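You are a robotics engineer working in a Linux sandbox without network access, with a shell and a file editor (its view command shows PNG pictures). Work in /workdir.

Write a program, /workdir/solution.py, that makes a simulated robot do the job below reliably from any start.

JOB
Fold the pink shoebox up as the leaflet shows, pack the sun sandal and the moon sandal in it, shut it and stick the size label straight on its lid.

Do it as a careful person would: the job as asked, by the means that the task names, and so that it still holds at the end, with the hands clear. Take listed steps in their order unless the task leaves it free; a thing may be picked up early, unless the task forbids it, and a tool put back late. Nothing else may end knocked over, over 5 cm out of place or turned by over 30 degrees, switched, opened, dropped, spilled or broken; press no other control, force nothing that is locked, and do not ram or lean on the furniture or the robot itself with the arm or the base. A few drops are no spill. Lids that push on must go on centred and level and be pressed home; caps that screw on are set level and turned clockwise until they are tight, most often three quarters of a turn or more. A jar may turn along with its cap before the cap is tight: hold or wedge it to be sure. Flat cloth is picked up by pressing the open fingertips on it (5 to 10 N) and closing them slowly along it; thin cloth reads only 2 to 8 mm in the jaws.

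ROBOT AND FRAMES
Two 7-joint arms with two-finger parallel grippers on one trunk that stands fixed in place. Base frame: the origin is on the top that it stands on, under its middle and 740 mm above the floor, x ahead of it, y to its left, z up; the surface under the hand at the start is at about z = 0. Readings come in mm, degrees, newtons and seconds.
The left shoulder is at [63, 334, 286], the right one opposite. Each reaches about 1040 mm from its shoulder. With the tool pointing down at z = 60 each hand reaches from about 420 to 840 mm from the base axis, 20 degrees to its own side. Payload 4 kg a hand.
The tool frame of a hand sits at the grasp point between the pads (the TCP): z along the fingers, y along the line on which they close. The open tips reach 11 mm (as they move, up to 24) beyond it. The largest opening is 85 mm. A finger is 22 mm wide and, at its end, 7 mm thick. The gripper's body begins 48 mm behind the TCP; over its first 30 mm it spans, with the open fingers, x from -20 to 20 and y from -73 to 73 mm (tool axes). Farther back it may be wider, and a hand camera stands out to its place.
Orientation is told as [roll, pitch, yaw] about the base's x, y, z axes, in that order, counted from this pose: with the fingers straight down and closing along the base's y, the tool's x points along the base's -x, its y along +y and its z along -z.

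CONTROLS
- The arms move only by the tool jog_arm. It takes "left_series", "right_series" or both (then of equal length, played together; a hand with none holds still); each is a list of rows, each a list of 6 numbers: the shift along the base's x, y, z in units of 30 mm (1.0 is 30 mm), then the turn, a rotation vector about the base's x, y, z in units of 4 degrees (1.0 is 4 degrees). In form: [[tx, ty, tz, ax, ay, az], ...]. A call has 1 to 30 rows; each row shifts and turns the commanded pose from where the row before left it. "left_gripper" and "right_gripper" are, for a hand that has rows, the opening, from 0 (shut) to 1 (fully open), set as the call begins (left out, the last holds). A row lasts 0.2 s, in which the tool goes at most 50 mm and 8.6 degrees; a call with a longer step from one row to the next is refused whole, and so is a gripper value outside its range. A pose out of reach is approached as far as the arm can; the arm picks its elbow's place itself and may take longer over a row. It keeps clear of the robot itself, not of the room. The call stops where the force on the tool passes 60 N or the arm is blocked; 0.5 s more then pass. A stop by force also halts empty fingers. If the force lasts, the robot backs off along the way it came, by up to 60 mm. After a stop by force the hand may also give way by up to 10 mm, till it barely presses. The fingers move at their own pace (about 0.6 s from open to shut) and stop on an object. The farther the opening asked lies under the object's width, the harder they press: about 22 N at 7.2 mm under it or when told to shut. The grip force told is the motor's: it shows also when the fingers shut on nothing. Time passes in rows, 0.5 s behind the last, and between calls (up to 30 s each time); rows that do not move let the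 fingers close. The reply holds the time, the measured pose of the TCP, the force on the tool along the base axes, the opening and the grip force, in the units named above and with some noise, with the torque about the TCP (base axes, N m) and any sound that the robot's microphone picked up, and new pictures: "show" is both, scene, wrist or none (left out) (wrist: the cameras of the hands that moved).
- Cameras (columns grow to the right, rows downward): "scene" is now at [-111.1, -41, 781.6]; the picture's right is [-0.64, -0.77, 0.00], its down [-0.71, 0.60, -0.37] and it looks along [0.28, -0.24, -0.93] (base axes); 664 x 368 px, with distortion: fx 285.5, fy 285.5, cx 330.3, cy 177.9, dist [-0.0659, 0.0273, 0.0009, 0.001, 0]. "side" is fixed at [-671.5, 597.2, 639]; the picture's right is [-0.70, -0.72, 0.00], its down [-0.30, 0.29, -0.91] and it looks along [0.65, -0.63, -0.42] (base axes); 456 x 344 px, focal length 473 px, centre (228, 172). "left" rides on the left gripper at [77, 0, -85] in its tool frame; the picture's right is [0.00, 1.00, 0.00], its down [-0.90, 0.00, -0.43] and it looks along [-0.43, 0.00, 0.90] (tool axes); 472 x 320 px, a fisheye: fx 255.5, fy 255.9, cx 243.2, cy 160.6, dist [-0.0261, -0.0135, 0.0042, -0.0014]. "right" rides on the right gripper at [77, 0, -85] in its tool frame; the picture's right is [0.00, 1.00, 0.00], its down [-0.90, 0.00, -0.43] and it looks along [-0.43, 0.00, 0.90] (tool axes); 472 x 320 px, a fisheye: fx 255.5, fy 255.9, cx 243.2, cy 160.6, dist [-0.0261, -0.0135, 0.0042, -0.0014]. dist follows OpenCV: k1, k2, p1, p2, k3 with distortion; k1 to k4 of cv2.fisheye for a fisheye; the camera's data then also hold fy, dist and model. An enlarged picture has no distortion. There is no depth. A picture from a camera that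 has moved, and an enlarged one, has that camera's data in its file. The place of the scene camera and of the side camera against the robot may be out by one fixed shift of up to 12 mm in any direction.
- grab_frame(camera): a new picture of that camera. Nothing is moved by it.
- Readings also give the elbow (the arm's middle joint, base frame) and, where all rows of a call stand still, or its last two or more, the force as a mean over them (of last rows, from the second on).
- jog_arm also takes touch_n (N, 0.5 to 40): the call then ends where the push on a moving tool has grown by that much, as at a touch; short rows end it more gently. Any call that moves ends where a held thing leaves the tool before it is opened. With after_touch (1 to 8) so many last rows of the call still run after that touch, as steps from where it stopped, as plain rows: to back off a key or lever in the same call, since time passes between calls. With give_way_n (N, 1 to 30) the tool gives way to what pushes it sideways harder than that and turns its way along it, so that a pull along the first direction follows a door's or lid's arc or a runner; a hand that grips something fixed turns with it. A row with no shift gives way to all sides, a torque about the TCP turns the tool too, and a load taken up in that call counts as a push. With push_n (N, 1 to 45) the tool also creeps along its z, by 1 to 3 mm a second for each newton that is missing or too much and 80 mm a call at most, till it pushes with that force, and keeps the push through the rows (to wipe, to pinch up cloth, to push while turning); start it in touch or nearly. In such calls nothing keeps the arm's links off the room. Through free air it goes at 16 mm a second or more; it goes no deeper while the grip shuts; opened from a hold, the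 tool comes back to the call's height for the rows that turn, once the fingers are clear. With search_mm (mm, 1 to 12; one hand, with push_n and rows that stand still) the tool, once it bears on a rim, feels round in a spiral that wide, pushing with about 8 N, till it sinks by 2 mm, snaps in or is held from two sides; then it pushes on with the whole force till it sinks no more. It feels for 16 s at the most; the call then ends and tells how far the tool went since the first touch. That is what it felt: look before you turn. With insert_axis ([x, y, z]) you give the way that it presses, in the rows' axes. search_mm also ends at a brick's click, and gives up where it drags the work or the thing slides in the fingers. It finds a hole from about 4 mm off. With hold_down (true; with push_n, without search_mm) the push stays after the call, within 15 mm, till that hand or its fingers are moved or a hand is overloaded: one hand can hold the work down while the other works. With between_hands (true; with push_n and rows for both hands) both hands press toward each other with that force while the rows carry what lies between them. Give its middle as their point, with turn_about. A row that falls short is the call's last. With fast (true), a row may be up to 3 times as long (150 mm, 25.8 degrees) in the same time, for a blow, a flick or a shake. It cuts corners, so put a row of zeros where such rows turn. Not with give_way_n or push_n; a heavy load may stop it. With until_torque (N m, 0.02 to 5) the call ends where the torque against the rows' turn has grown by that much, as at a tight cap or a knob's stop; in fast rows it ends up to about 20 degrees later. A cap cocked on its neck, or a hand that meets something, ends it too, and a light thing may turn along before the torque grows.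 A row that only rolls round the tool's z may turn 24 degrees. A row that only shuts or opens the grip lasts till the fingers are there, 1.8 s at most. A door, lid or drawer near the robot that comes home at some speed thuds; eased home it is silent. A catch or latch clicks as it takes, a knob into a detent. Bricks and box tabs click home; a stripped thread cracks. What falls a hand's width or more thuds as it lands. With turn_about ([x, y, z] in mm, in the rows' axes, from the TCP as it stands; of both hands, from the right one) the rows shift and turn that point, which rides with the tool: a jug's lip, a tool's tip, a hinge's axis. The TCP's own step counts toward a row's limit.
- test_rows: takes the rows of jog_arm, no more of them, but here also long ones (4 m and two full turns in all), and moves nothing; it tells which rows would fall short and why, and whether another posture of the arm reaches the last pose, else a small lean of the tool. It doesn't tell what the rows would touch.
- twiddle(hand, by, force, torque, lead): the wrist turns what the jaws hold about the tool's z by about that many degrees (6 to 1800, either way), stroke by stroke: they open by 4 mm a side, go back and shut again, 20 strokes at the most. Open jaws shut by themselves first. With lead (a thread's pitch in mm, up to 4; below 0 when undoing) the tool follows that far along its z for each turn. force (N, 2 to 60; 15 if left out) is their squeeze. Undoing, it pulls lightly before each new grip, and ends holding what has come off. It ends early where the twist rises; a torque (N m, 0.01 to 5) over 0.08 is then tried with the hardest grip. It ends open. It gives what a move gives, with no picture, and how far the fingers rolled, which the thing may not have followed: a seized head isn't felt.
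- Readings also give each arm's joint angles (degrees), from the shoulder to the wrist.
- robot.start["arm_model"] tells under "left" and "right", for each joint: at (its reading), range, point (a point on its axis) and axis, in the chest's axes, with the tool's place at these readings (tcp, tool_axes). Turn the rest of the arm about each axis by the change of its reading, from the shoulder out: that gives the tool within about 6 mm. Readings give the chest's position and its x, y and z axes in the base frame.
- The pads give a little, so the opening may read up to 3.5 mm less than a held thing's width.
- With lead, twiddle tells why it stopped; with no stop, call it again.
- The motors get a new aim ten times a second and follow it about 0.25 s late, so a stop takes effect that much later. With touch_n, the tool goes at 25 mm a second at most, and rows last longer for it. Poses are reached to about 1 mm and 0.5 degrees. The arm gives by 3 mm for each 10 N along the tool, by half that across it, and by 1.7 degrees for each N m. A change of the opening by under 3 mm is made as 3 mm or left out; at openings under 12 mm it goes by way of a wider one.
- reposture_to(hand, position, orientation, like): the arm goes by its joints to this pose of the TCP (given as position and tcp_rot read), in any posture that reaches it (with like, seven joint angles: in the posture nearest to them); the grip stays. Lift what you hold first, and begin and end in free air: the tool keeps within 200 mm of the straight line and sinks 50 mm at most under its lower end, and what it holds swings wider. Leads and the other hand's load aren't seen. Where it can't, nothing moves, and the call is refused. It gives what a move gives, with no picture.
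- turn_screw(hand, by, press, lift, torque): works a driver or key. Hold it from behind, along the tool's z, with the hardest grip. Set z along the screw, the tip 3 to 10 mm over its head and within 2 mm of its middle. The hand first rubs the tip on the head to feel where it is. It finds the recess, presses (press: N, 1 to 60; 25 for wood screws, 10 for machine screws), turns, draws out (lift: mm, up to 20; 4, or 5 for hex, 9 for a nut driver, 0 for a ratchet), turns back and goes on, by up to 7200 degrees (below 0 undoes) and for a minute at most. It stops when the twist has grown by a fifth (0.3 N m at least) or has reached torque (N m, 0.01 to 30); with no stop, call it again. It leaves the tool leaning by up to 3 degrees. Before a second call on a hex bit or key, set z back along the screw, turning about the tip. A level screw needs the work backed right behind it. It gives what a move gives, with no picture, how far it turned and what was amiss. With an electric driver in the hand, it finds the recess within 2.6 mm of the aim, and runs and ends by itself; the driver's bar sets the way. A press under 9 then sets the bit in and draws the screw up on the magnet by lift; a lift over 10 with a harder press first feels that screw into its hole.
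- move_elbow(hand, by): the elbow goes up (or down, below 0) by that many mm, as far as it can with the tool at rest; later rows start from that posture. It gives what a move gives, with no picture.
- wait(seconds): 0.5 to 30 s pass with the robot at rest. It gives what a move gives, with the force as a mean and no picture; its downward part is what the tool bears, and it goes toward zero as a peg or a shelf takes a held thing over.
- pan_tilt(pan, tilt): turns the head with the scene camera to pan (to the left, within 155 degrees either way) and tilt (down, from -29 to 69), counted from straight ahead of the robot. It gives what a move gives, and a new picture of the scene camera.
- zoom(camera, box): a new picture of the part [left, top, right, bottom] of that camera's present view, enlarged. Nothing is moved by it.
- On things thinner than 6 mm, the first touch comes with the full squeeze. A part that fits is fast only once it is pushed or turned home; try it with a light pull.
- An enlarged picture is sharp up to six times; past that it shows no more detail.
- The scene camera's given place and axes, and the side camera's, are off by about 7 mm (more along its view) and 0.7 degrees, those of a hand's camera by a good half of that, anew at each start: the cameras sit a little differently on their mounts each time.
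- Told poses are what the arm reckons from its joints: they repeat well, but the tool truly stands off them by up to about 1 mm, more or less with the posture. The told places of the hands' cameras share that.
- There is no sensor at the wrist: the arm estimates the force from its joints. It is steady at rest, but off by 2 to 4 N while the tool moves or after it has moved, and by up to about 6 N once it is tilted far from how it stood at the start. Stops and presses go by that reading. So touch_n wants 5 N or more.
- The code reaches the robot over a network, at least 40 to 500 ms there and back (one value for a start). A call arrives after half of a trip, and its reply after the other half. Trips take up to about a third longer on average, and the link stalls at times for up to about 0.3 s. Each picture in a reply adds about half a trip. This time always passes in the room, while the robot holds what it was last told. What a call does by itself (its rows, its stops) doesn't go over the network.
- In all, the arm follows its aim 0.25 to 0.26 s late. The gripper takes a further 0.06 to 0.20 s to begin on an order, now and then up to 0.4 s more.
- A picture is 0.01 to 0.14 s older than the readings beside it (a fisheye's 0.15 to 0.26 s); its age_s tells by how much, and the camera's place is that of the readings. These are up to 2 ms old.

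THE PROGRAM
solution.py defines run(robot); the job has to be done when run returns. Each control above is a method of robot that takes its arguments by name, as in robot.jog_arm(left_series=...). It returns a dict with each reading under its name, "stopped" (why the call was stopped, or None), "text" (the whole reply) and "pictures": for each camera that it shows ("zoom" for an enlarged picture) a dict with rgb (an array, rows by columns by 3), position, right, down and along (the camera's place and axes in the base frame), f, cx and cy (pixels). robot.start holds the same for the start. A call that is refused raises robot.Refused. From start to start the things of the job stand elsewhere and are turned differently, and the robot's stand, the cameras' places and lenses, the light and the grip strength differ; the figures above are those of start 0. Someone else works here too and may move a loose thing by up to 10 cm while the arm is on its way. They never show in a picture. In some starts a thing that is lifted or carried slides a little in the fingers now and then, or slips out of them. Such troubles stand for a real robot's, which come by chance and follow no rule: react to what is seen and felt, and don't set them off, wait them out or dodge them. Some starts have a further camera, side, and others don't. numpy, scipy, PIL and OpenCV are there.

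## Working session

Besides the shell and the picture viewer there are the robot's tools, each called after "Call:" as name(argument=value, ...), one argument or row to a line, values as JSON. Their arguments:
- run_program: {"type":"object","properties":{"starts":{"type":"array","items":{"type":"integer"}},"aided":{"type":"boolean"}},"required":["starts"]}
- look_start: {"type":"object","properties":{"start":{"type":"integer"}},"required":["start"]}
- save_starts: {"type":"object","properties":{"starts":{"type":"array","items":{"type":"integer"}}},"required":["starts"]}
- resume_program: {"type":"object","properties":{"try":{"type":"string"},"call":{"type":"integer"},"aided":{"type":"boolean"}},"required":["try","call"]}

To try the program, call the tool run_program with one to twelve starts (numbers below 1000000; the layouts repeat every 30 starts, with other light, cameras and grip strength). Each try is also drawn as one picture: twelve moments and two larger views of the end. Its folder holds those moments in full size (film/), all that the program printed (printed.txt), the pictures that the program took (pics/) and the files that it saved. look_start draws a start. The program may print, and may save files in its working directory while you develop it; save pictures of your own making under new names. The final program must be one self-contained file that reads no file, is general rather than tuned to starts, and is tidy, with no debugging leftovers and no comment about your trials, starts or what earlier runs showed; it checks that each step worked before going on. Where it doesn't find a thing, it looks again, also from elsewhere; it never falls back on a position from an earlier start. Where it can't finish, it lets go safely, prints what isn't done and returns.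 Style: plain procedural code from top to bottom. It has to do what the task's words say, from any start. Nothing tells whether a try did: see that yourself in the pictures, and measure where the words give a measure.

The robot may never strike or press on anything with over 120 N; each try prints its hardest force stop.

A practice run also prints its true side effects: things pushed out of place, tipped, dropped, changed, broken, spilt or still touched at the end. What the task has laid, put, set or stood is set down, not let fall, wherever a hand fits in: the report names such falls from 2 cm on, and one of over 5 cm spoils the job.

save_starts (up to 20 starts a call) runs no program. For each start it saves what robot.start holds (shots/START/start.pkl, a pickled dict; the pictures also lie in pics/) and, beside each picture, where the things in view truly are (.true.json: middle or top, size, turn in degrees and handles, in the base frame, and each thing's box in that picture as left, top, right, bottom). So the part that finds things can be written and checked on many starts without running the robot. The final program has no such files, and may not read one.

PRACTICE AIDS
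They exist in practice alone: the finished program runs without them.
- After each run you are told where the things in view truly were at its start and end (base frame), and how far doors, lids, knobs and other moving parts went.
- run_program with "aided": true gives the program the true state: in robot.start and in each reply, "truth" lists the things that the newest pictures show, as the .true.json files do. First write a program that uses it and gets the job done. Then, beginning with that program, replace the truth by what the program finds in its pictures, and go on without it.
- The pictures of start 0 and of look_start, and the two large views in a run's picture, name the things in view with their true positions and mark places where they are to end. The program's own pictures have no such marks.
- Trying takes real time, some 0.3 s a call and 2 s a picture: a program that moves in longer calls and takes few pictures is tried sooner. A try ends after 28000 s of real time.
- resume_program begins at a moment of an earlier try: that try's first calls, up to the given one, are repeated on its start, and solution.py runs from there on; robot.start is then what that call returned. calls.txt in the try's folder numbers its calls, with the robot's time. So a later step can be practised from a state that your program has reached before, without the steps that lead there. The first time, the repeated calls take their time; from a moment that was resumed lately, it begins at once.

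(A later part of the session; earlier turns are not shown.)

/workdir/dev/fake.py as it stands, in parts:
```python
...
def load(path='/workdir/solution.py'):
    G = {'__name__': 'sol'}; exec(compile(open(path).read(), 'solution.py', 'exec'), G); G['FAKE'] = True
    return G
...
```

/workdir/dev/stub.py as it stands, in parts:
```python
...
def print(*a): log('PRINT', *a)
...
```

```bash
cd /workdir && cat src/d_place.py src/e_shift.py src/g_main.py
```

```text
# ---------------------------------------------------------------- where to work

TOOL_LINE, TOOL_RADII = vec(12, -65, -140, -220, -HAND), vec(12, 32, 45, 42, 58, 48, 68)


def thinned(points, step):
    """The indices of points that are kept when only one is left in each cube of this size."""
    return np.sort(np.unique(np.round(points / step), axis=0, return_index=True)[1])


def box_points(changes):
    """Points along the card's edges, in the box's frame, for each of some changes to its folds."""
    points = np.vstack([place(pose, at_height(along_edges(PANELS[name][3], 3), 0)) for folds in changes
                        for name, pose in panel_poses({**WORLD['folds'], **folds}).items()])
    points = points[np.argsort(-np.linalg.norm(points - points.mean(0), axis=1))]
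    return points[thinned(points, 55)]


def spread_over(spots, points):
    """Points of the box's frame for each of many spots (x, y, yaw) of the box."""
    turned = points.reshape(-1, 3) @ about_z(-np.radians(spots[:, 2]))
    return (turned + (spots * (1, 1, 0))[:, None]).reshape((len(spots),) + points.shape)


def spaces_at(spots, points):
    """The room that each point of the card has at each spot; what lies flat may reach under the robot's feet."""
    world, high = spread_over(spots, points), points[:, 2] > 6
    space = free_space(world, [])
    space[:, ~high] = np.minimum(space[:, ~high], 45 - distance_to(WORLD['table'], world[:, ~high]))
    space[:, high] = np.minimum(space[:, high], beside_posts(world[:, high]))
    return space


def room_at(spots, points):
    """The least room that the card has at each spot."""
    room = -distance_to(WORLD['table'], spread_over(spots, at_height(PANELS['base'][3], 0))).max(1)
    for some in np.array_split(points, 6):
        alive = room > -30
        room[alive] = np.minimum(room[alive], spaces_at(spots[alive], some).min(1))
    return room


def crowding(spots, points):
    """How much of the card comes how close to other things at each spot; one point that touches counts 1."""
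    return np.sum(np.maximum(0, 1 - spaces_at(spots, points) / 32) ** 2, 1)


def beside_posts(points):
    """How far points are from the robot's three posts."""
    return np.min([beside_post(hand, points) for hand in HANDS] + [distance_to(solid, points) for solid in MAST], 0)


def roomy(ways, card):
    """Those of some ways on the box in which the hand keeps off the card, each the dearer the closer it comes."""
    kept = []
    for w in ways:
        balls = hand_balls(w['opening'])[FINGER_BALLS * w['touch']:]
        positions, axes = evenly(w['poses'], min(30, 2 * len(w['poses'])))
        centres = place(WORLD['box'], positions[:, None] + balls[:, :3] @ np.swapaxes(axes, 1, 2))
        room = off_card((centres, balls[:, 3]), card, w['touch']).min()
        kept += [{**w, 'cost': w['cost'] + max(0, 35 - room) / 2}] * bool(room > 8)
    return kept


def tool_lines(hand, ways, count):
    """Points along the hand at some steps of each of its ways that is unlike the others, and the costs of those ways."""
    ways = [w for w in ways if hand in w['hands']]
    tracks = [evenly(w['poses'], count) for w in ways]
    lines = np.reshape([positions[:, None] + TOOL_LINE[:, None] * axes[:, None, :, 2] for positions, axes in tracks],
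                       (len(ways), count, len(TOOL_LINE), 3))
    kept = thinned(lines[:, :, ::4].reshape(len(ways), 6 * count), 30)
    return lines[kept], np.array([w['cost'] for w in ways])[kept]


def rough_reach(hand, lines, costs, spots):
    """A quick guess at each way's cost at each spot, with the balls of the arm along it."""
    lines = spread_over(spots, lines)
    span = np.linalg.norm(lines[..., -1, :] - SHOULDER[hand], axis=-1)
    spot, index = np.nonzero(np.all((span > 255) & (span < 728), -1))
    lines, span = lines[spot, index], span[spot, index][..., None]
    out = (lines[..., -1, :] - SHOULDER[hand]) / span
    ahead = (span ** 2 + UPPER_ARM ** 2 - FOREARM ** 2) / (2 * span)
    rise = np.sqrt((UPPER_ARM ** 2 - ahead ** 2) / (1.0001 - out[..., 2:] ** 2))
    elbow = SHOULDER[hand] + ahead * out + rise * (Z - out[..., 2:] * out)
    forearm, tool = lines[..., -1, :] - elbow, lines[..., 0, :] - lines[..., -1, :]
    bend = np.degrees(np.arccos(np.clip(np.sum(forearm * tool, -1) / FOREARM / np.ptp(TOOL_LINE), -1, 1))).max(1)
    centres = np.concatenate([lines, np.stack([elbow + forearm / 2, elbow], -2)], -2)
    room = (np.minimum(free_space(centres), beside_posts(centres)) - TOOL_RADII).min((1, 2))
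    costs = (costs[index] + np.maximum(0, 45 - room) + np.maximum(0, bend - 103)
             + np.maximum(0, span.max((1, 2)) - 700) / 2 + np.maximum(0, 290 - span.min((1, 2))) / 3)
    good = (room > 10) & (bend < 116)
    return spot[good], costs[good], np.float32(centres[good])


def rough_costs(job, spots):
    """A quick guess at how awkward a job is at each spot. The spots are taken in batches, to save memory."""
    costs, batch = np.full(len(spots), np.inf), 30 if job['holds'] else 200
    for hand in HANDS:
        works, holds = tool_lines(hand, job['ways'], 8), tool_lines(OTHER[hand], job['holds'] or [], 3)
        for offset in range(0, len(spots), batch):
            spot, cost, centres = rough_reach(hand, *works, spots[offset:offset + batch])
            if job['holds']:
                other_spot, other_cost, others = rough_reach(OTHER[hand], *holds, spots[offset:offset + batch])
                first, last = np.searchsorted(other_spot, spot), np.searchsorted(other_spot, spot, 'right')
                work = np.repeat(np.arange(len(spot)), last - first)
                held = np.arange(len(work)) - np.cumsum(last - first)[work] + last[work]
                a, b = centres[:, 1::2].reshape(len(spot), 28, 3)[work], others[held, 1]
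                squares = np.sum(a ** 2, -1)[:, :, None] + np.sum(b ** 2, -1)[:, None] - 2 * a @ np.swapaxes(b, 1, 2)
                gap = ((np.sqrt(np.abs(squares)) - TOOL_RADII).min(2) - np.tile(TOOL_RADII, 4)).min(1)
                spot, cost = spot[work], cost[work] + other_cost[held] + np.where(gap > 15, np.maximum(0, 60 - gap), np.inf)
            np.minimum.at(costs, offset + spot, cost)
    return costs


SPOT_STEP, SPOT_SCALE = vec(20, 20, 10), vec(1, 1, 5)
LATTICE = np.stack(np.mgrid[-28:29, -28:29, -18:19], -1).reshape(-1, 3)


def box_spot():
    return vec(*WORLD['box'][0][:2], yaw_of(WORLD['box']))


def without(names, action, *arguments):
    """Work something out as if some things were not on the table."""
    solids = WORLD['solids']
    WORLD['solids'] = {name: solid for name, solid in solids.items() if name not in names}
    try:
        return action(*arguments)
    finally:
        WORLD['solids'] = solids


def travels():
    """The spots that the box can slide to, the length of the way to each, and the spot before it on that way."""
    spots = box_spot() + LATTICE * SPOT_STEP
    room = room_at(spots, box_points([{}]))
    kept = room > min(0, room[len(room) // 2] - 12)
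    a, b = KDTree(LATTICE[kept]).query_pairs(1.8, output_type='ndarray').T
    spots, room = spots[kept], room[kept]
    lengths = np.linalg.norm((spots[a] - spots[b]) * SPOT_SCALE, axis=1) * (1 + np.maximum(0, 40 - room[a] - room[b]) / 10)
    graph = sparse.csr_matrix((lengths, (a, b)), (len(spots),) * 2)
    return spots, *sparse.csgraph.dijkstra(graph, False, kept[:len(kept) // 2].sum(), True)


def path_to(goal):
    """Spots, from the present one on, between which the box can slide straight."""
    spots, far, before = travels()
    chain = [np.argmin(np.linalg.norm(wrap_spots(spots - goal) * SPOT_SCALE, axis=1) + 0.1 * far)]
    while before[chain[0]] >= 0:
        chain.insert(0, before[chain[0]])
    chain, points = list(spots[chain]), box_points([{}])
    chain.append(chain[-1] + wrap_spots(goal - chain[-1]))
    path = [chain.pop(0)]
    while chain:
        needs = np.minimum.accumulate(np.minimum(room_at(np.array(path[-1:] + chain), points), 18))[1:] - 4
        rooms = [room_at(np.linspace(path[-1], spot, 12), points).min() for spot in chain]
        last = np.max(np.nonzero(rooms >= needs)[0], initial=0)
        path, chain = path + [chain[last]], chain[last + 1:]


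def wrap_spots(spots):
    return np.concatenate([spots[..., :2], wrap(spots[..., 2:])], -1)


def along_path(path, share, count):
    """Spots at even steps along the first share of a path."""
    marks = np.r_[0, np.cumsum(np.linalg.norm(np.diff(path, axis=0) * SPOT_SCALE, axis=1))]
    return np.stack([np.interp(np.linspace(0, share * marks[-1], count), marks, column) for column in path.T], -1)


def pairings_at(spot, jobs):
    """The pairings for the first of some jobs if the box stood at a spot; none unless the others can be done there too."""
    box, folds = WORLD['box'], WORLD['folds']
    for job in jobs[::-1]:
        WORLD.update(box=level_pose(*spot), folds=job['folds'])
        job = job_for(job['task'])
        found = [] if job['barred'] else pairings(job['ways'], job['holds'], WORLD['box'], job['card'], job['swept'])
        if not found:
            break
    WORLD.update(box=box, folds=folds)
    return found


def apart(spots, others):
    """How far each of some spots is from each of some others."""
    return np.linalg.norm(wrap_spots(spots[..., None, :] - others) * SPOT_SCALE, axis=-1)


def table_spots(count):
    """Spots drawn by chance from the part of the table that the arms reach."""
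    spots = WORLD['random'].uniform((-700, -900, -180), (900, 900, 180), (count, 3))
    return spots[distance_to(WORLD['table'], spots * (1, 1, 0)) < -60]


def spot_costs(job, spots):
    room = without(SANDALS, room_at, spots, job['spread'])
    costs = np.where(room > 5, np.maximum(0, 25 - room) / 2 + WORLD['fuss'] * (room_at(spots, job['spread']) < 5), np.inf)
    costs[room > 5] += without(SANDALS, rough_costs, job, spots[room > 5])
    return costs


def best_of(spots, costs, check, wanted):
    """The index of the best spot that passes a full check, and the pairings that the check gave."""
    costs, plans = costs.copy(), []
    for _ in range(25):
        if len(plans) == wanted or not np.isfinite(costs).any():
            break
        best = np.argmin(costs)
        found = check(spots[best])
        plans += [(costs[best] + pairing[0] / 2, best, found) for pairing in found[:1]]
        costs += (2 if found else 8) * (apart(spots[best], spots) < 70)
        costs[best] = np.inf
    return min(plans, key=lambda plan: plan[0])[1:] if plans else (None, [])


def at_one_spot(jobs):
    """The first job, with those after it if the box can hardly be moved between them."""
    return jobs[:4] if len(jobs) > 1 and jobs[0]['folds']['lid'] < 5 < jobs[1]['folds']['lid'] else jobs[:1]


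def plan_spots(jobs):
    """A spot for each of the coming jobs, with few moves between them, and the pairing for the first."""
    near, far, _ = without(SANDALS, travels)
    stages, later, later_costs, toll = [], np.zeros((0, 3)), np.zeros(0), 0
    for job in jobs[::-1]:
        fresh = WORLD['random'].permutation(near[np.isfinite(far)]) if job is jobs[0] else table_spots(120000)
        fresh = fresh[without(SANDALS, room_at, fresh, job['spread']) > 5]
        fresh = fresh[np.argsort(apart(box_spot(), fresh) * WORLD['random'].uniform(0.2, 1, len(fresh)))[:400]]
        spots = np.vstack([box_spot(), fresh, later[:250]])
        costs, nexts = spot_costs(job, spots), None
        if len(later):
            lengths = apart(spots, later)
            onward = later_costs + lengths / 40 + toll * (lengths > 0)
            costs, nexts = costs + onward.min(1), onward.argmin(1)
        toll = 12 if job['folds']['lid'] < 5 else 80
        if job is jobs[0]:
            lengths = far[KDTree(near * SPOT_SCALE).query((box_spot() + wrap_spots(spots - box_spot())) * SPOT_SCALE)[1]]
            costs += lengths / 40 + toll * (apart(box_spot(), spots) > 0)
        order = np.argsort(costs)[:np.isfinite(costs).sum()]
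        later, later_costs = spots[order], costs[order]
        stages = [(later, nexts[order])] + stages if nexts is not None else [(later, order)]
    for together in (at_one_spot(jobs), jobs[:1]):
        index, found = best_of(later, later_costs, lambda spot: without(SANDALS, pairings_at, spot, together), 3)
        if found:
            break
    else:
        raise RuntimeError('there is no place on the table where the hands can do it')
    plan = []
    for spots, nexts in stages:
        plan, index = plan + [spots[index]], nexts[index]
    return plan, found[0]
# ---------------------------------------------------------------- moving the box about

PUSH_RADIUS, DRAG_RADIUS, DRAG_FORCE = 80.0, 200.0, 12.0


def handles():
    """Pinches on standing card by which the box can be slid, each with a cost."""
    folds, spots = WORLD['folds'], []
    if folds['front'] > 65 and folds['lid'] < 40:
        spots = [('front', (u, -104), -Y) for u in (35, -35)]
        spots += [(('outer', side), (side * 134, -30), side * X) for side in (1, -1) if folds['outer', side] > 80]
    elif folds['back'] < 10 and folds['tuck'] > 55:
        spots = [('tuck', (u, TUCK_END - 28), Y) for u in (0, 40, -40)]
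    return [(pinch_on(name, {}, spot, out, spin, lean), abs(lean) / 3 + abs(spot[0]) / 10)
            for (name, spot, out), spin, lean in itertools.product(spots, (1, -1), (0, 15, -15, 30, -30, 42, -42))]


def beside_lid(grip):
    """Whether the hand keeps off a raised lid on its way into a pinch."""
    balls = hand_balls(40)[FINGER_BALLS:]
    centres = np.array([place(compose(WORLD['box'], backed(grip, by)), balls[:, :3]) for by in (0, 35, 70)])
    return WORLD['folds']['lid'] < 5 or all((distance_to(solid, centres) - balls[:, 3]).min() > 0
                                            for solid in box_solids(but=set(PANELS) - set(LID)))


def slide_box(path):
    """Take the box by standing card and slide it along a path, or part of it. Returns whether a hand could."""
    for share in (1, 0.6, 0.3):
        spots, ways = along_path(path, share, 16), []
        for number, (grip, cost) in enumerate(handles()):
            poses = [compose(level_pose(*spot), grip) for spot in spots]
            if beside_lid(grip):
                ways.append(way([backed(poses[0], 70)] + poses + [backed(poses[-1], 70)], 40, cost, number=number, tag=share))
        found = pairings(ways, card=[])
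        if found:
            work, _ = get_ready(found)
            if look_at_box() < 15 and len(handles()) > work['number']:
                spots += np.linspace(wrap_spots(box_spot() - spots[0]), 0, len(spots))
                grip = handles()[work['number']][0]
                poses = [compose(inverse(WORLD['box']), compose(level_pose(*spot), grip)) for spot in spots]
                legs = [leg([backed(poses[0], 70), poses[0]], opening=40), leg(poses[:1], opening=0),
                        leg(poses, 15), leg(poses[-1:], opening=40), leg([backed(poses[-1], 70)])]
                if not run_legs(work['hand'], legs, WORLD['box']):
                    draw_back(work['hand'])
                WORLD['box'] = level_pose(*spots[-1])
                look_at_box(doubt=10)
            return True
    return False


def dragged(pad, shifts, middle, radius):
    """The spots that the box goes through when a finger takes a pad of its card along by each of some shifts.
    The wider the radius at which the table's friction acts, the less it turns."""
    tracks = [np.tile(box_spot(), (len(shifts), 1))]
    for _ in range(6):
        axes = about_z(np.radians(tracks[-1][:, 2]))
        arms = axes @ (pad - middle) * (1, 1, 0)
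        twists = np.cross(arms, shifts / 6)[:, 2] / (radius ** 2 + np.sum(arms ** 2, 1))
        tracks.append(tracks[-1] + shifts / 6 + (axes - about_z(twists) @ axes) @ pad + np.degrees(twists)[:, None] * Z)
    return np.stack(tracks, 1)


def good_shifts(goal, trials, radius):
    """Of some shifts for each of some pads, those that bring the box nearer to a spot: pad, shift and end, the best first."""
    points, found = box_points([{}]), []
    middle = points.mean(0) * (1, 1, 0)

    def errors(spots):
        return np.hypot(np.linalg.norm(spread_over(spots, middle) - place(level_pose(*goal), middle), axis=1),
                        7 * wrap(spots[:, 2] - goal[2]))

    usual = crowding(np.array([box_spot(), goal]), points).max()
    for pad, shifts in trials:
        tracks = dragged(pad, shifts, middle, radius)
        crowds = crowding(tracks[:, 1:].reshape(-1, 3), points).reshape(len(shifts), -1)
        left = (errors(tracks[:, -1]) / errors(tracks[:, 0])
                + np.maximum(0, crowds.max(1) - usual) / 3 + crowds[:, -1] / (20 + 20 * usual))
        for best in {np.argmin(left), np.argmin(left + np.linalg.norm(shifts, axis=1) // 120)}:
            found.append((left[best], pad, shifts[best], tracks[best, -1]))
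    return [shift[1:] for shift in sorted(found, key=lambda shift: shift[0]) if shift[0] < 0.96]


def push_box(goal):
    """Push on a wall of the finished tray so that it slides and turns toward a spot. Returns whether a hand could."""
    pads = [(vec(u, end * (WALL_V + 1), 30), -end * Y) for u in (-65, 0, 65) for end in (1, -1)]
    pads += [(vec(side * (SIDE_U + 1), v, 30), -side * X) for v in (-40, 0, 40) for side in (1, -1)]
    trials = [(pad, np.array([length * WORLD['box'][1] @ turn(Z, slant) @ inward
                              for slant in range(-24, 25, 8) for length in range(10, 120, 10)])) for pad, inward in pads]
    for pad, shift, end in good_shifts(goal, trials, PUSH_RADIUS):
        ways, ahead = [], unit(shift)
        for spin, tilt, lean in itertools.product((1, -1), (10, 25), (0, 15, -15)):
            first = edge_at(place(WORLD['box'], pad), pusher(ahead, spin, tilt, lean), ahead)
            before, last, after = (shifted(first, by) for by in (-20 * ahead, shift, shift - 20 * ahead))
            legs = [leg([backed(before, 80), before], opening=0), leg([last], 8), leg([after, backed(after, 80)])]
            ways.append(stroke([legs], abs(lean) / 3, tag=(pad, spin, tilt, lean)))
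        found = pairings(ways)
        if found:
            work, _ = get_ready(found)
            if look_at_box() < 15 and run_legs(work['hand'], work['acts'][0], ORIGIN):
                WORLD['box'] = level_pose(*end)
                look_at_box(doubt=30)
            return True
    return False


def drag_box(goal):
    """Press shut fingers on card that lies on the table and draw it toward a spot. Returns whether a hand could."""
    poses, random, trials = panel_poses(WORLD['folds']), WORLD['random'], []
    flats = [prism(ORIGIN, PANELS[name][3], -99, 99) for name in PANELS if np.abs(poses[name][0]).max() < 12]
    pads = vec(*itertools.product((-195, -125, -55, 0, 55, 125, 195), (-95, -25, 25, 95, 170, 215, 280), [CARD]))
    for pad in pads[np.min([distance_to(flat, pads) for flat in flats], 0) < -20]:
        wanted = place(level_pose(*goal), pad) - place(WORLD['box'], pad)
        shifts = random.uniform(0.2, 1.4, (150, 1)) * wanted
        shifts += random.normal(0, apart(goal, box_spot()) / 3, (150, 3)) * (1, 1, 0)
        trials.append((pad, shifts / np.maximum(1, np.linalg.norm(shifts, axis=1) / random.uniform(120, 300, 150))[:, None]))
    for pad, shift, end in good_shifts(goal, trials, DRAG_RADIUS):
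        if distance_to(WORLD['table'], place(WORLD['box'], pad) + (0 * shift, shift)).max() > -40:
            continue
        ways = []
        for spin, tilt, lean in itertools.product((1, -1), (-15, 0, -30, 15), (0, 15, -15, 30, -30)):
            first = standing_on(place(WORLD['box'], pad), pusher(unit(shift), spin, tilt, lean))
            poses = [backed(first, 80), first, shifted(first, shift), backed(shifted(first, shift + 20 * Z), 90)]
            ways.append(way(poses, 0, abs(tilt + 12) / 3 + abs(lean) / 3, touch=False, tag=(pad, spin, tilt, lean)))
        found = pairings(ways)
        if found:
            work, _ = get_ready(found)
            hand, poses = work['hand'], work['poses']
            if look_at_box() < 15:
                move(hand, [shifted(poses[1], 2 * Z)], opening=0)
                press_down(hand, DRAG_FORCE)
                move(hand, [shifted(WORLD['aim'][hand], shift)], 10, push_n=DRAG_FORCE, insert_axis=[0, 0, -1])
                share = (tool_pose(hand)[0] - poses[1][0]) @ shift / (shift @ shift)
                WORLD['aim'][hand] = tool_pose(hand)
                let_up(hand, 30)
                move(hand, [backed(tool_pose(hand), 90)])
                WORLD['box'] = blend(WORLD['box'], level_pose(*end), share)
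                look_at_box(doubt=10 + np.linalg.norm(shift) / 6)
            return True
    return False


def clear_sandals(path, plan, jobs, pairing):
    """Lay aside the sandals that are in the way of the box or of the hands."""
    spreads = [(along_path(path, 1, 20), box_points([{}]))] + [(spot[None], job['spread']) for spot, job in zip(plan, jobs)]
    swept = np.vstack([spread_over(spots, share * points).reshape(-1, 3) for spots, points in spreads for share in (1, 0.6)])
    centres = np.vstack([swept] + [w['balls'][0].reshape(-1, 3) for w in pairing[1:]])
    radii = np.concatenate([0 * swept[:, 0]] + [np.resize(w['balls'][1], w['balls'][0].size // 3) for w in pairing[1:]])
    low = centres[:, 2] - radii < np.where(radii > 0, 60, 200)
    for name in SANDALS:
        if name in WORLD['solids'] and (distance_to(WORLD['solids'][name], centres) - radii).min() < (12 if WORLD['fuss'] else 40):
            lay_aside(name, (centres[low] * (1, 1, 0), radii[low]))
    WORLD['fuss'] = 30


def settle_box(task, jobs):
    """See to it that the box stands where a task can be done. Returns the pairings for it there."""
    goal = WORLD['plan'].get(task)
    goal = goal if goal is not None and apart(goal, box_spot()) < 40 else None
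    for attempt in range(12):
        here = box_spot()
        off = np.inf if goal is None else apart(goal, here)
        if off < 40 + 6 * attempt or (attempt == 0 and WORLD['plan'] and spot_costs(jobs[0], here[None]) < 10):
            together = at_one_spot(jobs) if attempt < 3 else jobs[:1]
            found = pairings_at(here, together) if room_at(here[None], jobs[0]['spread']) > 0 else []
            if found and (attempt or found[0][0] < 65):
                return found
        if goal is None or attempt == 0 or off < 8:
            plan, pairing = plan_spots(jobs[:8] if WORLD['plan'] else jobs)
            goal, WORLD['plan'] = plan[0], {job['task']: spot for job, spot in zip(jobs, plan)}
            clear_sandals(without(SANDALS, path_to, goal), plan, jobs, pairing)
        if apart(goal, box_spot()) >= 8:
            path = without(SANDALS, path_to, goal)
            if not (slide_box(path) or (push_box if WORLD['folds']['outer', -1] > 80 else drag_box)(path[1])):
                goal = None
    raise RuntimeError('the box does not come to a place where the hands can work on it')
# ---------------------------------------------------------------- the job

def tasks_left():
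    """What has still to be done by how far the box has come, in order. A task is a job's maker and its arguments."""
    folds = WORLD['folds']
    ears_in = {wall: max(folds[wall + ' ear', side] for side in (1, -1)) > 30 for wall in ('front', 'back')}
    if folds['front'] < 84 and not ears_in['front']:
        yield front_wall_job,
    if folds['back'] < 52 and not ears_in['back']:
        yield tuck_lift_job if folds['tuck'] < 58 and folds['back'] < 10 else back_wall_job,
    for side, wall in itertools.product((1, -1), ('front', 'back')):
        if folds['outer', side] < 25 and folds[wall + ' ear', side] < 62:
            yield ear_job, wall, side
    for side in (1, -1):
        if folds['outer', side] < 80:
            yield side_crease_job if folds['outer', side] < 25 else side_roll_job, side
    if not folds['sun sandal']:
        yield pack_job, 'sun sandal'
    if not folds['moon sandal']:
        yield (pack_job, 'moon sandal') if folds['nudged'] else (nudge_job,)
    for side in (1, -1):
        if folds['wing', side] < 80 and folds['lid'] < 0:
            yield wing_job, side
    if folds['lid'] < 86:
        yield raise_lid_job if folds['lid'] < 0 else tuck_in_job if folds['lid'] < 58 else press_lid_job,
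    if not folds['rubbed']:
        yield rub_job if folds['labelled'] else label_job,


def next_task():
    return next(tasks_left(), None)


def coming_jobs():
    """The jobs that are left, each as it will be if those before it go well."""
    folds, jobs = dict(WORLD['folds']), []
    while next_task():
        job = job_for(next_task())
        jobs.append({**job, 'ways': roomy(job['ways'], job['card']), 'holds': roomy(job['holds'] or [], job['swept'])})
        WORLD['folds'].update(job['after'])
    WORLD['folds'] = folds
    return jobs[:1] + [job for job in jobs[1:] if job['ways']]


def work():
    """Do one task after another; what is next follows each time from how the box is seen to be."""
    tries, troubles = {}, 0
    while task := next_task():
        tries[task] = tries.get(task, 0) + 1
        if tries[task] > 8:
            raise RuntimeError('a step does not come off, however often it is tried')
        try:
            WORLD['leeway'] = min(5 + 2 * troubles, 10)
            if troubles:
                look_round()
            jobs = coming_jobs()
            jobs[0]['do'](jobs[0]['task'], jobs[0]['ways'] and settle_box(jobs[0]['task'], jobs))
            troubles = 0
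        except (RuntimeError, WORLD['robot'].Refused) as trouble:
            print(f'Trying again: {trouble}.')
            WORLD['aim'], troubles = {hand: tool_pose(hand) for hand in HANDS}, troubles + 1


def clear_hands():
    """Set down what is still held and take both hands well away from the work."""
    for hand in HANDS:
        WORLD['aim'][hand] = pose = tool_pose(hand)
        if len(WORLD['load'][hand]):
            move(hand, [(pose[0] * (1, 1, 0), pose[1])], 5, touch_n=8)
            WORLD['load'][hand] = NOTHING
            set_opening(hand, 60)
            move(hand, [pose], 15)
    for pair in itertools.product(*(rests(hand)[1:4] for hand in HANDS)):
        legs = itinerary({rest['hand']: rest['joints'] for rest in pair})
        if legs is not None and all(reposture(*part) for part in legs):
            return


def begin(robot):
    WORLD.update(robot=robot, load=dict.fromkeys(HANDS, NOTHING), solids={}, things={}, plan={}, tints={}, poster=[],
                 folds=dict.fromkeys([*PANELS, *SANDALS, 'nudged', 'labelled', 'rubbed'], 0.0), clicks=0, fuss=0,
                 peel=None, leeway=5,
                 mounts={camera: np.zeros(6) for camera in ('scene',) + HANDS}, random=np.random.default_rng(0))
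    WORLD['label spot'] = LABEL_SPOT
    note(robot.start)
    WORLD['aim'] = {hand: tool_pose(hand) for hand in HANDS}


def run(robot):
    begin(robot)
    try:
        survey()
        work()
    except (RuntimeError, robot.Refused) as trouble:
        steps = (' '.join([maker.__name__[:-4].replace('_', ' '), *map(str, details)]) for maker, *details in tasks_left())
        print(f'Stopped: {trouble}. Not done: {", ".join(steps)}.')
    if 'table' in WORLD:
        clear_hands()
```

```bash
cd /workdir && cat mont.py; cat dev/off.py; cat dev/stub.py; cat mk.sh; cat final.py; ls runs/082_start168 runs/082_start168/pics | tail -60; sed -n 385,470p runs/082_start168/calls.txt | cut -c1-220
```

```text
#!/usr/bin/env python3
import sys,glob,os
from PIL import Image, ImageDraw
# mont.py cols scale files...  (names relative to the latest run unless they exist)
cols=int(sys.argv[1]); sc=float(sys.argv[2])
last=sorted(glob.glob('/workdir/runs/*'),key=lambda s:int(os.path.basename(s).split('_')[0]))[-1]
fs=[]
for a in sys.argv[3:]:
    fs+= [a] if os.path.isfile(a) else sorted(glob.glob(f'{last}/{a}.png'))
ims=[Image.open(f).convert('RGB') for f in fs]
ims=[i.resize((int(i.width*sc),int(i.height*sc)),Image.LANCZOS) for i in ims]
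w=max(i.width for i in ims);h=max(i.height for i in ims)
M=Image.new('RGB',(w*cols,h*((len(ims)+cols-1)//cols)))
for k,i in enumerate(ims):
    ImageDraw.Draw(i).text((3,3),fs[k].replace('/workdir/','').replace('runs/','')[:-4],fill=(255,255,0)); M.paste(i,(w*(k%cols),h*(k//cols)))
M.save('/workdir/pics/a.png'); print(M.size)
# offline helpers: exec(open('dev/off.py').read())
import pickle,sys,time,glob,json
from PIL import Image
for f_ in ('a_geo','b_arm','c_see'): exec(compile(open(f'/workdir/src/{f_}.py').read(),f_,'exec'))
np.set_printoptions(precision=1,suppress=True,linewidth=200)
def fresh():
    WORLD.clear(); WORLD.update(load={h: np.zeros((0, 4)) for h in HANDS}, solids={}, random=np.random.default_rng(0), folds={n: 0. for n in PANELS}, mounts={c:np.zeros(6) for c in ('scene',)+HANDS}, tints={}, clicks=0, poster=[], things={}, leeway=5)
def cam_of(s): return s['kind'].split()[-1] if s['kind'].split()[-1] in HANDS else 'scene'
def dev(s):
    WORLD['reading']=s['reading']; return developed(s,cam_of(s))
def data(n): return pickle.load(open(f'/workdir/data/{n}.pkl','rb'))
def tpose(t,z=0): return level_pose(*t['centre'][:2],t['yaw'],z)
def sheet(tiles,cols,name='a',scale=1):
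    h=max(t.shape[0] for t in tiles); w=max(t.shape[1] for t in tiles); M=np.zeros((h*((len(tiles)+cols-1)//cols),w*cols,3),np.uint8)
    for i,t in enumerate(tiles): M[h*(i//cols):h*(i//cols)+t.shape[0],w*(i%cols):w*(i%cols)+t.shape[1]]=t
    if scale!=1: M=cv2.resize(M,None,fx=scale,fy=scale,interpolation=cv2.INTER_AREA)
    Image.fromarray(M).save(f'/workdir/pics/{name}.png'); print(M.shape)
for f_ in ('c_fit','c_look','d_place','d_fold','e_shift','e_pack','f_label','g_main'): exec(compile(open(f'/workdir/src/{f_}.py').read(),f_,'exec'))
def room_of(n):
    fresh(); S=data(n); T=S[-1]['truth']; P=[dev(s) for s in S if not s['kind'].startswith('zoom')]
    map_room(P); WORLD['box']=tpose(T['pink shoebox'])
    b=covered([p[3] for p in PANELS.values()],WORLD['box'])
    for k in SANDALS: b|=covered([SANDAL],compose(tpose(T[k]),level_pose(0,0,90)))
    b=grown(b,25)
    for p in P: b|=chart([p],('table',))[0]>.9
    mark_bare(b); WORLD['label']=tpose(T['size label'],FEEDER_TOP); WORLD['reading']=S[0]['reading']
    return T
JOBS=[(tuck_lift_job,),(back_wall_job,),(front_wall_job,),(ear_job,'front',1),(ear_job,'back',1),(ear_job,'front',-1),(ear_job,'back',-1),(side_crease_job,1),(side_roll_job,1),(side_crease_job,-1),(side_roll_job,-1),(wing_job,1),(wing_job,-1),(raise_lid_job,),(tuck_in_job,),(press_lid_job,)]

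def look(run,i):
    L=pickle.load(open(f'/workdir/runs/{run}/look{i:03d}.pkl','rb'))
    m=WORLD.get('mounts') if WORLD.get('run')==run else None
    fresh(); WORLD.update({k:v for k,v in L['W'].items() if v is not None}); WORLD['run']=run
    if m: WORLD['mounts']=m
    P=[]
    for s in L['pictures']: WORLD['load']=s['load']; P.append(dev(s))
    return L,P
def overlay(p,box,folds,col=(0,255,0),im=None):
    im=p['rgb'].copy() if im is None else im
    for n,pose in panel_poses(folds,box).items():
        pts=place(pose,at_height(along_edges(PANELS[n][3],6),CARD/2)); ok=(pts-p['pose'][0])@p['pose'][1][:,2]>10
        for q in project(p,pts[ok]): cv2.circle(im,tuple(np.clip(q,-9,2000).round().astype(int).tolist()),0,col,-1)
    return im
def draw_map(extra=()):
    im=np.zeros(GRID.shape[:2]+(3,),np.uint8); im[distance_to(WORLD['table'],GRID)<0]=(70,100,150); im[WORLD['elbow room']==0]=(160,100,40)
    for k,s in WORLD['solids'].items(): im[distance_to(s,GRID+20*Z)<0]=(200,0,0) if k in SANDALS else (120,120,120)
    im[covered([place(p,at_height(PANELS[n][3],0))[:,:2] for n,p in panel_poses(WORLD['folds'],WORLD['box']).items()])]=(255,170,190)
    im[beside_posts(GRID+30*Z)<0]=255
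    return im[::-1,::-1].transpose(1,0,2)[50:-70,50:-50].copy()
def restore(name):
    c=pickle.load(open(f'/workdir/runs/{name}.pkl','rb')); WORLD.clear()
    WORLD.update({'leeway':5,**c['W']}, plan={(globals()[t[0]], *t[1:]): v for t, v in c['W']['plan'].items()}); return c['T']


# ---- dev helpers
import time, pickle, traceback, glob, os
from PIL import Image
np.set_printoptions(precision=1, suppress=True, linewidth=200)
T = {}; T0 = time.time(); D = {'calls': 0, 'looks': 0, 'task': 'survey', 'seen': set(), 'count': {}, 'raw': []}
def log(*a):
    with open('log.txt', 'a') as f: f.write(' '.join(str(x) for x in a)+'\n')
def print(*a): log('PRINT', *a)
class Counting:
    def __init__(s, r): s.r = r; s.Refused = r.Refused; s.start = r.start
    def __getattr__(s, k):
        def f(**kw):
            try: out = getattr(s.r, k)(**kw)
            except s.Refused as e: log('   REFUSED', k, str(e)[:200]); raise
            D['calls'] += 1
            if time.time()-D.get('since', T0) > PATIENCE: raise KeyboardInterrupt('task takes too long')
            return out
        return f
_note = note
def note(reply):
    for t in reply.get('truth') or []:
        T[t['name'].replace('pink shoebox ', '')] = t; D['seen'].add(t['name'].replace('pink shoebox ', ''))
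    if reply.get('stopped'): log('   STOP', f"#{D['calls']}", reply['stopped'][:110])
    for l in reply.get('text', '').split('\n'):
        if l.startswith('heard'): log('     ', l[:80])
    return _note(reply)
TN = {'front': 'front wall', 'back': 'back wall', 'lid': 'lid', 'tuck': 'tuck flap'}
for s_, n_ in ((1, 'right'), (-1, 'left')):
    TN.update({('front ear', s_): n_+' front ear', ('back ear', s_): n_+' back ear', ('outer', s_): n_+' outer wall', ('rim', s_): n_+' wall top', ('inner', s_): n_+' inner wall', ('wing', s_): n_+' lid wing'})
def short(n): return n if isinstance(n, str) else ''.join(w[0] for w in n[0].split())+'+-'[n[1] < 0]
def true_box():
    b = T['pink shoebox']; yaw = b['yaw']
    ys = [yaw+wrap(heading(np.array(T[TN[n]]['axis'])*PANELS[n][2][0])-yaw) for n in ('front', 'back', 'lid', 'tuck') if TN[n] in D['seen']]
    return level_pose(b['centre'][0], b['centre'][1], np.clip(np.mean(ys), yaw-0.5, yaw+0.5) if ys else yaw)
def true_folds(): return {k: T[n]['now'] for k, n in TN.items() if n in D['seen']}
def ints(v): return str(np.round(v).astype(int).tolist()).replace(' ', '')
LAST = {}
def changes(folds):
    now = {short(k): round(v) for k, v in folds.items()}
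    out = ' '.join(f'{k}={v}' for k, v in now.items() if abs(LAST.get(k, 0)-v) > 2); LAST.update({k: v for k, v in now.items() if abs(LAST.get(k, 0)-v) > 2})
    return out
def st(h):
    return f"{h[0]} e{ints((tool_pose(h)[0]-WORLD['aim'][h][0])@WORLD['box'][1])} F{ints(reading(h, 'contact_force')@WORLD['box'][1])} o{reading(h, 'opening')}"
def peek(label='', cams=()): log(label)
_developed = developed
def developed(picture, camera):
    p = _developed(picture, camera)
    p['raw'] = {**picture, 'kind': 'x '+camera, 'reading': {k: v for k, v in WORLD['reading'].items() if k not in ('pictures', 'text', 'truth', 'arm_model')}, 'load': dict(WORLD['load'])}
    return p
def record(kind, pictures, **more):
    D['looks'] += 1
    keep = {k: WORLD.get(k) for k in ('box', 'folds', 'things', 'mounts', 'tints', 'poster', 'table', 'solids')}
    pickle.dump({'kind': kind, 'task': D['task'], 'pictures': [p['raw'] for p in pictures], 'W': keep, 'T': T, 'seen': D['seen'], 'call': D['calls'],
                 'true': (true_box(), true_folds()) if 'pink shoebox' in T else None, **more}, open(f"look{D['looks']:03d}.pkl", 'wb'))
def compare(what):
    if 'pink shoebox' not in T:
        log(f"   {what}{D['looks']}", ints(box_spot()), changes({k: WORLD['folds'][k] for k in PANELS})); return
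    box, folds = true_box(), true_folds(); e = compose(inverse(box), WORLD['box'])
    bad = {k: WORLD['folds'][k]-v for k, v in folds.items() if abs(WORLD['folds'][k]-v) > 4}
    log(f"   {what}{D['looks']}", ints([*box[0][:2], yaw_of(box)]), f"tilt{T['pink shoebox']['tilt']}"*(T['pink shoebox']['tilt'] > 1), changes(folds), '| err', vec(*e[0][:2], yaw_of(e)), ' '.join(f'{short(k)}{v:+.0f}' for k, v in bad.items()))
    if TRUST == 0 or (TRUST == 1 and (np.linalg.norm(e[0]) > 5 or max(map(abs, [0, *bad.values()])) > 15)):
        WORLD['box'] = box; WORLD['folds'].update(folds)
        if TRUST: log('   !! took truth')
_fit_box, _fit_blank = globals().get('fit_box'), globals().get('fit_blank')
def fit_box(pictures, *a):
    record('box', pictures, args=a); r = True
    if _fit_box: r = _fit_box(pictures, *a)
    compare('look' if r else f"REJECT{WORLD['misfit']:.2f}_"); D['seen'] = set()
    return r
def fit_blank(pictures):
    record('blank', pictures)
    if _fit_blank: _fit_blank(pictures)
    compare('blank'); D['seen'] = set()
_find = find
def find(name, pictures, grid):
    pose = _find(name, pictures, grid)
    if grid is not GRID: record('find', pictures, name=name, grid=grid[len(grid)//2, len(grid)//2])
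    t = T.get(name if name != 'shoebox' else 'pink shoebox')
    log(f"   find{D['looks']}"*(grid is not GRID) or '   guess', name, pose and ints([*pose[0][:2], yaw_of(pose)]), t and ('true', ints([*t['centre'], t['yaw']+90*(name in SANDALS), t['tilt']])), t and 'box' in WORLD and name in SANDALS and ('inbox', ints(place(inverse(WORLD['box']), t['centre']))))
    return pose
_find_sheet = find_sheet
def find_sheet(pictures, frame):
    record('sheet', [pictures], frame=frame); pose = _find_sheet(pictures, frame); t = T.get('size label')
    log(f"   sheet{D['looks']}", pose and (place(inverse(frame), pose[0]), round(yaw_of(compose(inverse(frame), pose)), 1)), t and ('true', place(inverse(frame), t['centre']), t['yaw'], t['tilt'], round(yaw_of(frame))))
    return pose if TRUST else frame
_get_ready = get_ready
def get_ready(found):
    w, h = _get_ready(found)
    if 'tag' in w: log('  ready', len(found), [(x['hand'][0], round(x['cost']), round(x.get('room', 0)), x.get('tag')) for x in (w, h)])
    return w, h
def nm(t): return t[0].__name__[:-4]+''.join(str(a)[:2] for a in t[1:])
_settle = settle_box
def settle_box(task, jobs):
    D['since'] = time.time(); D['task'] = nm(task); k = D['count'][nm(task)] = D['count'].get(nm(task), 0)+1
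    pickle.dump({'W': {**WORLD, 'robot': 0, 'plan': {(t[0].__name__, *t[1:]): v for t, v in WORLD['plan'].items()}}, 'T': T, 'D': D}, open(f"at{D['calls']}.pkl", 'wb'))
    log(f"== {nm(task)} #{D['calls']} t{WORLD['reading']['t']:.0f} real{time.time()-T0:.0f} cpu{time.process_time():.0f}")
    if k > MOST or nm(task) in UNTIL: raise KeyboardInterrupt('dev stop')
    return _settle(task, jobs)
def wrapf(name, show):
    g = globals()[name]
    def f(*a):
        r = g(*a); log('  ', name, show(r, *a)); return r
    globals()[name] = f
wrapf('plan_spots', lambda r, *a: ints([p for i, p in enumerate(r[0]) if i == 0 or (p != r[0][i-1]).any()]))
wrapf('drag_box', lambda r, g: (r, ints(g)))
wrapf('push_box', lambda r, g: (r, ints(g)))
wrapf('slide_box', lambda r, p: (r, ints(p)))
_move = move
def move(hand, poses, *a, **k):
    if D['task'] in VERBOSE and 'split' in VERBOSE and D.get('playing') and len(poses) > 1:
        for p in poses:
            r = move(hand, [p], *a, **k)
            if r: return r
        return r
    r = _move(hand, poses, *a, **k)
    if D['task'] in VERBOSE and D.get('playing'):
        e = compose(inverse(WORLD['box']), true_box())
        log('     v', st(hand), ' '.join(f"{short(k)}={T[TN[k]]['now']:.0f}" for k in VERBOSE[D['task']]), ints([*e[0][:2], yaw_of(e)]))
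    if r == 'it fell short': log('   fell short', hand, ints(tool_pose(hand)[0]-poses[-1][0]), ints(reading(hand, 'joint angles')))
    return r
wrapf('label_holder', lambda r, h: r.get('tag'))
wrapf('draw_back', lambda r, h: h)
_play = play
def play(*a):
    D['playing'] = 1; _play(*a); D['playing'] = 0
_run = run
def run(robot):
    robot = Counting(robot)
    try:
        if robot.start.get('t', 1) > 0:
            files = [f for r in RESUME for f in glob.glob(f'/workdir/runs/{r}.pkl')]
            c = min((pickle.load(open(f, 'rb')) for f in files), key=lambda c: abs(c['W']['reading']['t']-robot.start.get('t', 0)))
            WORLD.update({'leeway':5,**c['W']}, robot=robot, plan={(globals()[t[0]], *t[1:]): v for t, v in c['W']['plan'].items()}); T.update(c['T']); D.update(c['D'], count={}); patch_world()
            work(); clear_hands()
        else: _run(robot)
        log('DONE', f"t{WORLD['reading']['t']:.0f} real{time.time()-T0:.0f} cpu{time.process_time():.0f}")
    except (Exception, KeyboardInterrupt): log(traceback.format_exc()[-600:])
def patch_world(): pass
TRUST, MOST, UNTIL, RESUME, VERBOSE, PATIENCE = 0, 3, (), (), {}, 900
#!/bin/bash
# ./mk.sh 'TRUST=1; UNTIL=("wing1",)'   -> dev build
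cd /workdir; for f in a_geo b_arm c_see c_fit c_look d_place d_fold e_shift e_pack f_label g_main; do [ -f src/$f.py ] && { cat src/$f.py; echo; echo; }; done > solution.py; cat dev/stub.py >> solution.py; echo "$1" >> solution.py; python3 -c "import ast;ast.parse(open('solution.py').read())"
# final build: src without the dev tags
import re, ast
s = '\n\n\n'.join(open(f'src/{f}.py').read().strip('\n') for f in 'a_geo b_arm c_see c_fit c_look d_place d_fold e_shift e_pack f_label g_main'.split()) + '\n'
while (m := re.search(r',\s*tag=', s)):
    i, depth = m.end(), 0
    while depth or s[i] not in ',)':
        depth += (s[i] in '([') - (s[i] in ')]'); i += 1
    s = s[:m.start()] + s[i:]
for a, b in ((" 'room': room[i],", ""), ("        WORLD['misfit'] = wrong / max(pink, 1)\n", ""), ("WORLD['misfit'] < (0.2", "wrong / pink < (0.2"), ("            WORLD['sd'] = np.sqrt(np.diag(doubts))\n", "")):
    assert s.count(a) == 1, a
    s = s.replace(a, b)
assert 'tag' not in re.findall(r'\w+', s)
ast.parse(s)
open('solution.py', 'w').write(s)
450_right.json
450_right.png
451_zoom.json
451_zoom.png
453_left.json
453_left.png
454_scene.json
454_scene.png
455_scene.json
455_scene.png
456_scene.json
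456_scene.png
462_left.json
462_left.png
464_left.json
464_left.png
466_right.json
466_right.png
469_right.json
469_right.png
478_right.json
478_right.png
482_right.json
482_right.png
490_right.json
490_right.png
494_right.json
494_right.png
503_right.json
503_right.png
507_right.json
507_right.png
515_right.json
515_right.png
519_left.json
519_left.png
520_right.json
520_right.png
521_scene.json
521_scene.png
522_zoom.json
522_zoom.png
528_left.json
528_left.png
529_right.json
529_right.png
530_zoom.json
530_zoom.png
534_right.json
534_right.png
541_right.json
541_right.png
544_right.json
544_right.png
552_right.json
552_right.png
555_right.json
555_right.png
562_right.json
562_right.png
385 766.9 s jog_arm
386 768.8 s jog_arm
387 770.2 s jog_arm
388 771.5 s jog_arm
389 771.6 s grab_frame
390 771.7 s grab_frame
391 771.9 s zoom
392 778.3 s reposture_to
393 782.9 s reposture_to
394 784.7 s reposture_to
395 786.5 s reposture_to
396 788.5 s reposture_to
397 789.9 s jog_arm
398 790.0 s grab_frame
399 791.7 s jog_arm
400 793.6 s jog_arm
401 794.8 s jog_arm
402 795.9 s wait
403 797.5 s jog_arm
404 800.3 s reposture_to
405 804.5 s reposture_to
406 804.6 s grab_frame
407 804.7 s grab_frame
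408 804.8 s zoom
409 813.9 s reposture_to
410 813.9 s grab_frame
411 815.2 s pan_tilt
412 817.4 s pan_tilt
413 819.6 s pan_tilt
414 823.9 s reposture_to
415 826.9 s reposture_to
416 830.6 s reposture_to
417 834.3 s reposture_to
418 837.7 s reposture_to
419 837.8 s grab_frame
420 843.2 s reposture_to
421 843.3 s grab_frame
422 848.8 s reposture_to
423 848.9 s grab_frame
424 854.4 s reposture_to
425 855.8 s jog_arm
426 855.8 s grab_frame
427 857.7 s jog_arm
428 859.8 s jog_arm
429 861.0 s jog_arm
430 862.1 s wait
431 865.3 s jog_arm
432 868.0 s reposture_to
433 870.5 s reposture_to
434 870.5 s grab_frame
435 874.8 s reposture_to
436 878.3 s reposture_to
437 879.2 s jog_arm
438 879.3 s grab_frame
439 881.0 s jog_arm
440 883.4 s jog_arm
441 884.5 s jog_arm
442 885.6 s wait
443 888.8 s jog_arm
444 890.9 s reposture_to
445 894.7 s reposture_to
446 894.7 s grab_frame
447 899.0 s reposture_to
448 901.3 s reposture_to
449 902.4 s jog_arm
450 902.5 s grab_frame
451 904.3 s jog_arm
452 906.3 s jog_arm
453 907.4 s jog_arm
454 908.5 s wait
455 911.6 s jog_arm
456 914.1 s reposture_to
457 917.3 s reposture_to
458 917.4 s grab_frame
459 929.8 s reposture_to
460 932.9 s reposture_to
461 933.9 s jog_arm
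462 934.0 s grab_frame
463 935.8 s jog_arm
464 938.0 s jog_arm
465 939.1 s jog_arm
466 940.2 s wait
467 943.5 s jog_arm
468 947.0 s reposture_to
469 949.1 s reposture_to
470 949.2 s grab_frame
```

```bash
cd /workdir && R=runs/082_start168/pics; ls $R | grep png | tr '\n' ' ' | tail -c 900; ls runs/082_start168; python3 - <<'E'
from PIL import Image
import numpy as np
R='/workdir/runs/082_start168/pics/'
ims=[Image.open(R+n+'.png').convert('RGB') for n in ('466_right','469_right','478_right','482_right')]
M=Image.new('RGB',(472*2*2,320*2*2))
for i,m in enumerate(ims): M.paste(m.resize((944,640),Image.LANCZOS),(944*(i%2),640*(i//2)))
M.save('/workdir/pics/a.png')
E
cat shots/18/pics/*scene.true.json | python3 -c "
import json,sys
for t in json.load(sys.stdin) if True else []:
    if isinstance(t,dict) and 'sandal' in t.get('name',''): print(t)
"
```

```text
ight.png 300_zoom.png 313_left.png 314_right.png 315_zoom.png 318_left.png 319_right.png 320_zoom.png 333_left.png 334_right.png 335_zoom.png 339_left.png 340_right.png 341_zoom.png 358_left.png 359_right.png 360_zoom.png 363_left.png 364_right.png 365_zoom.png 383_left.png 384_right.png 385_zoom.png 388_left.png 389_right.png 390_zoom.png 407_left.png 408_right.png 409_zoom.png 413_left.png 414_right.png 415_zoom.png 431_left.png 432_right.png 433_zoom.png 441_left.png 449_left.png 450_right.png 451_zoom.png 453_left.png 454_scene.png 455_scene.png 456_scene.png 462_left.png 464_left.png 466_right.png 469_right.png 478_right.png 482_right.png 490_right.png 494_right.png 503_right.png 507_right.png 515_right.png 519_left.png 520_right.png 521_scene.png 522_zoom.png 528_left.png 529_right.png 530_zoom.png 534_right.png 541_right.png 544_right.png 552_right.png 555_right.png 562_right.png calls.txt
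film
film.png
pics
printed.txt
solution.py
```

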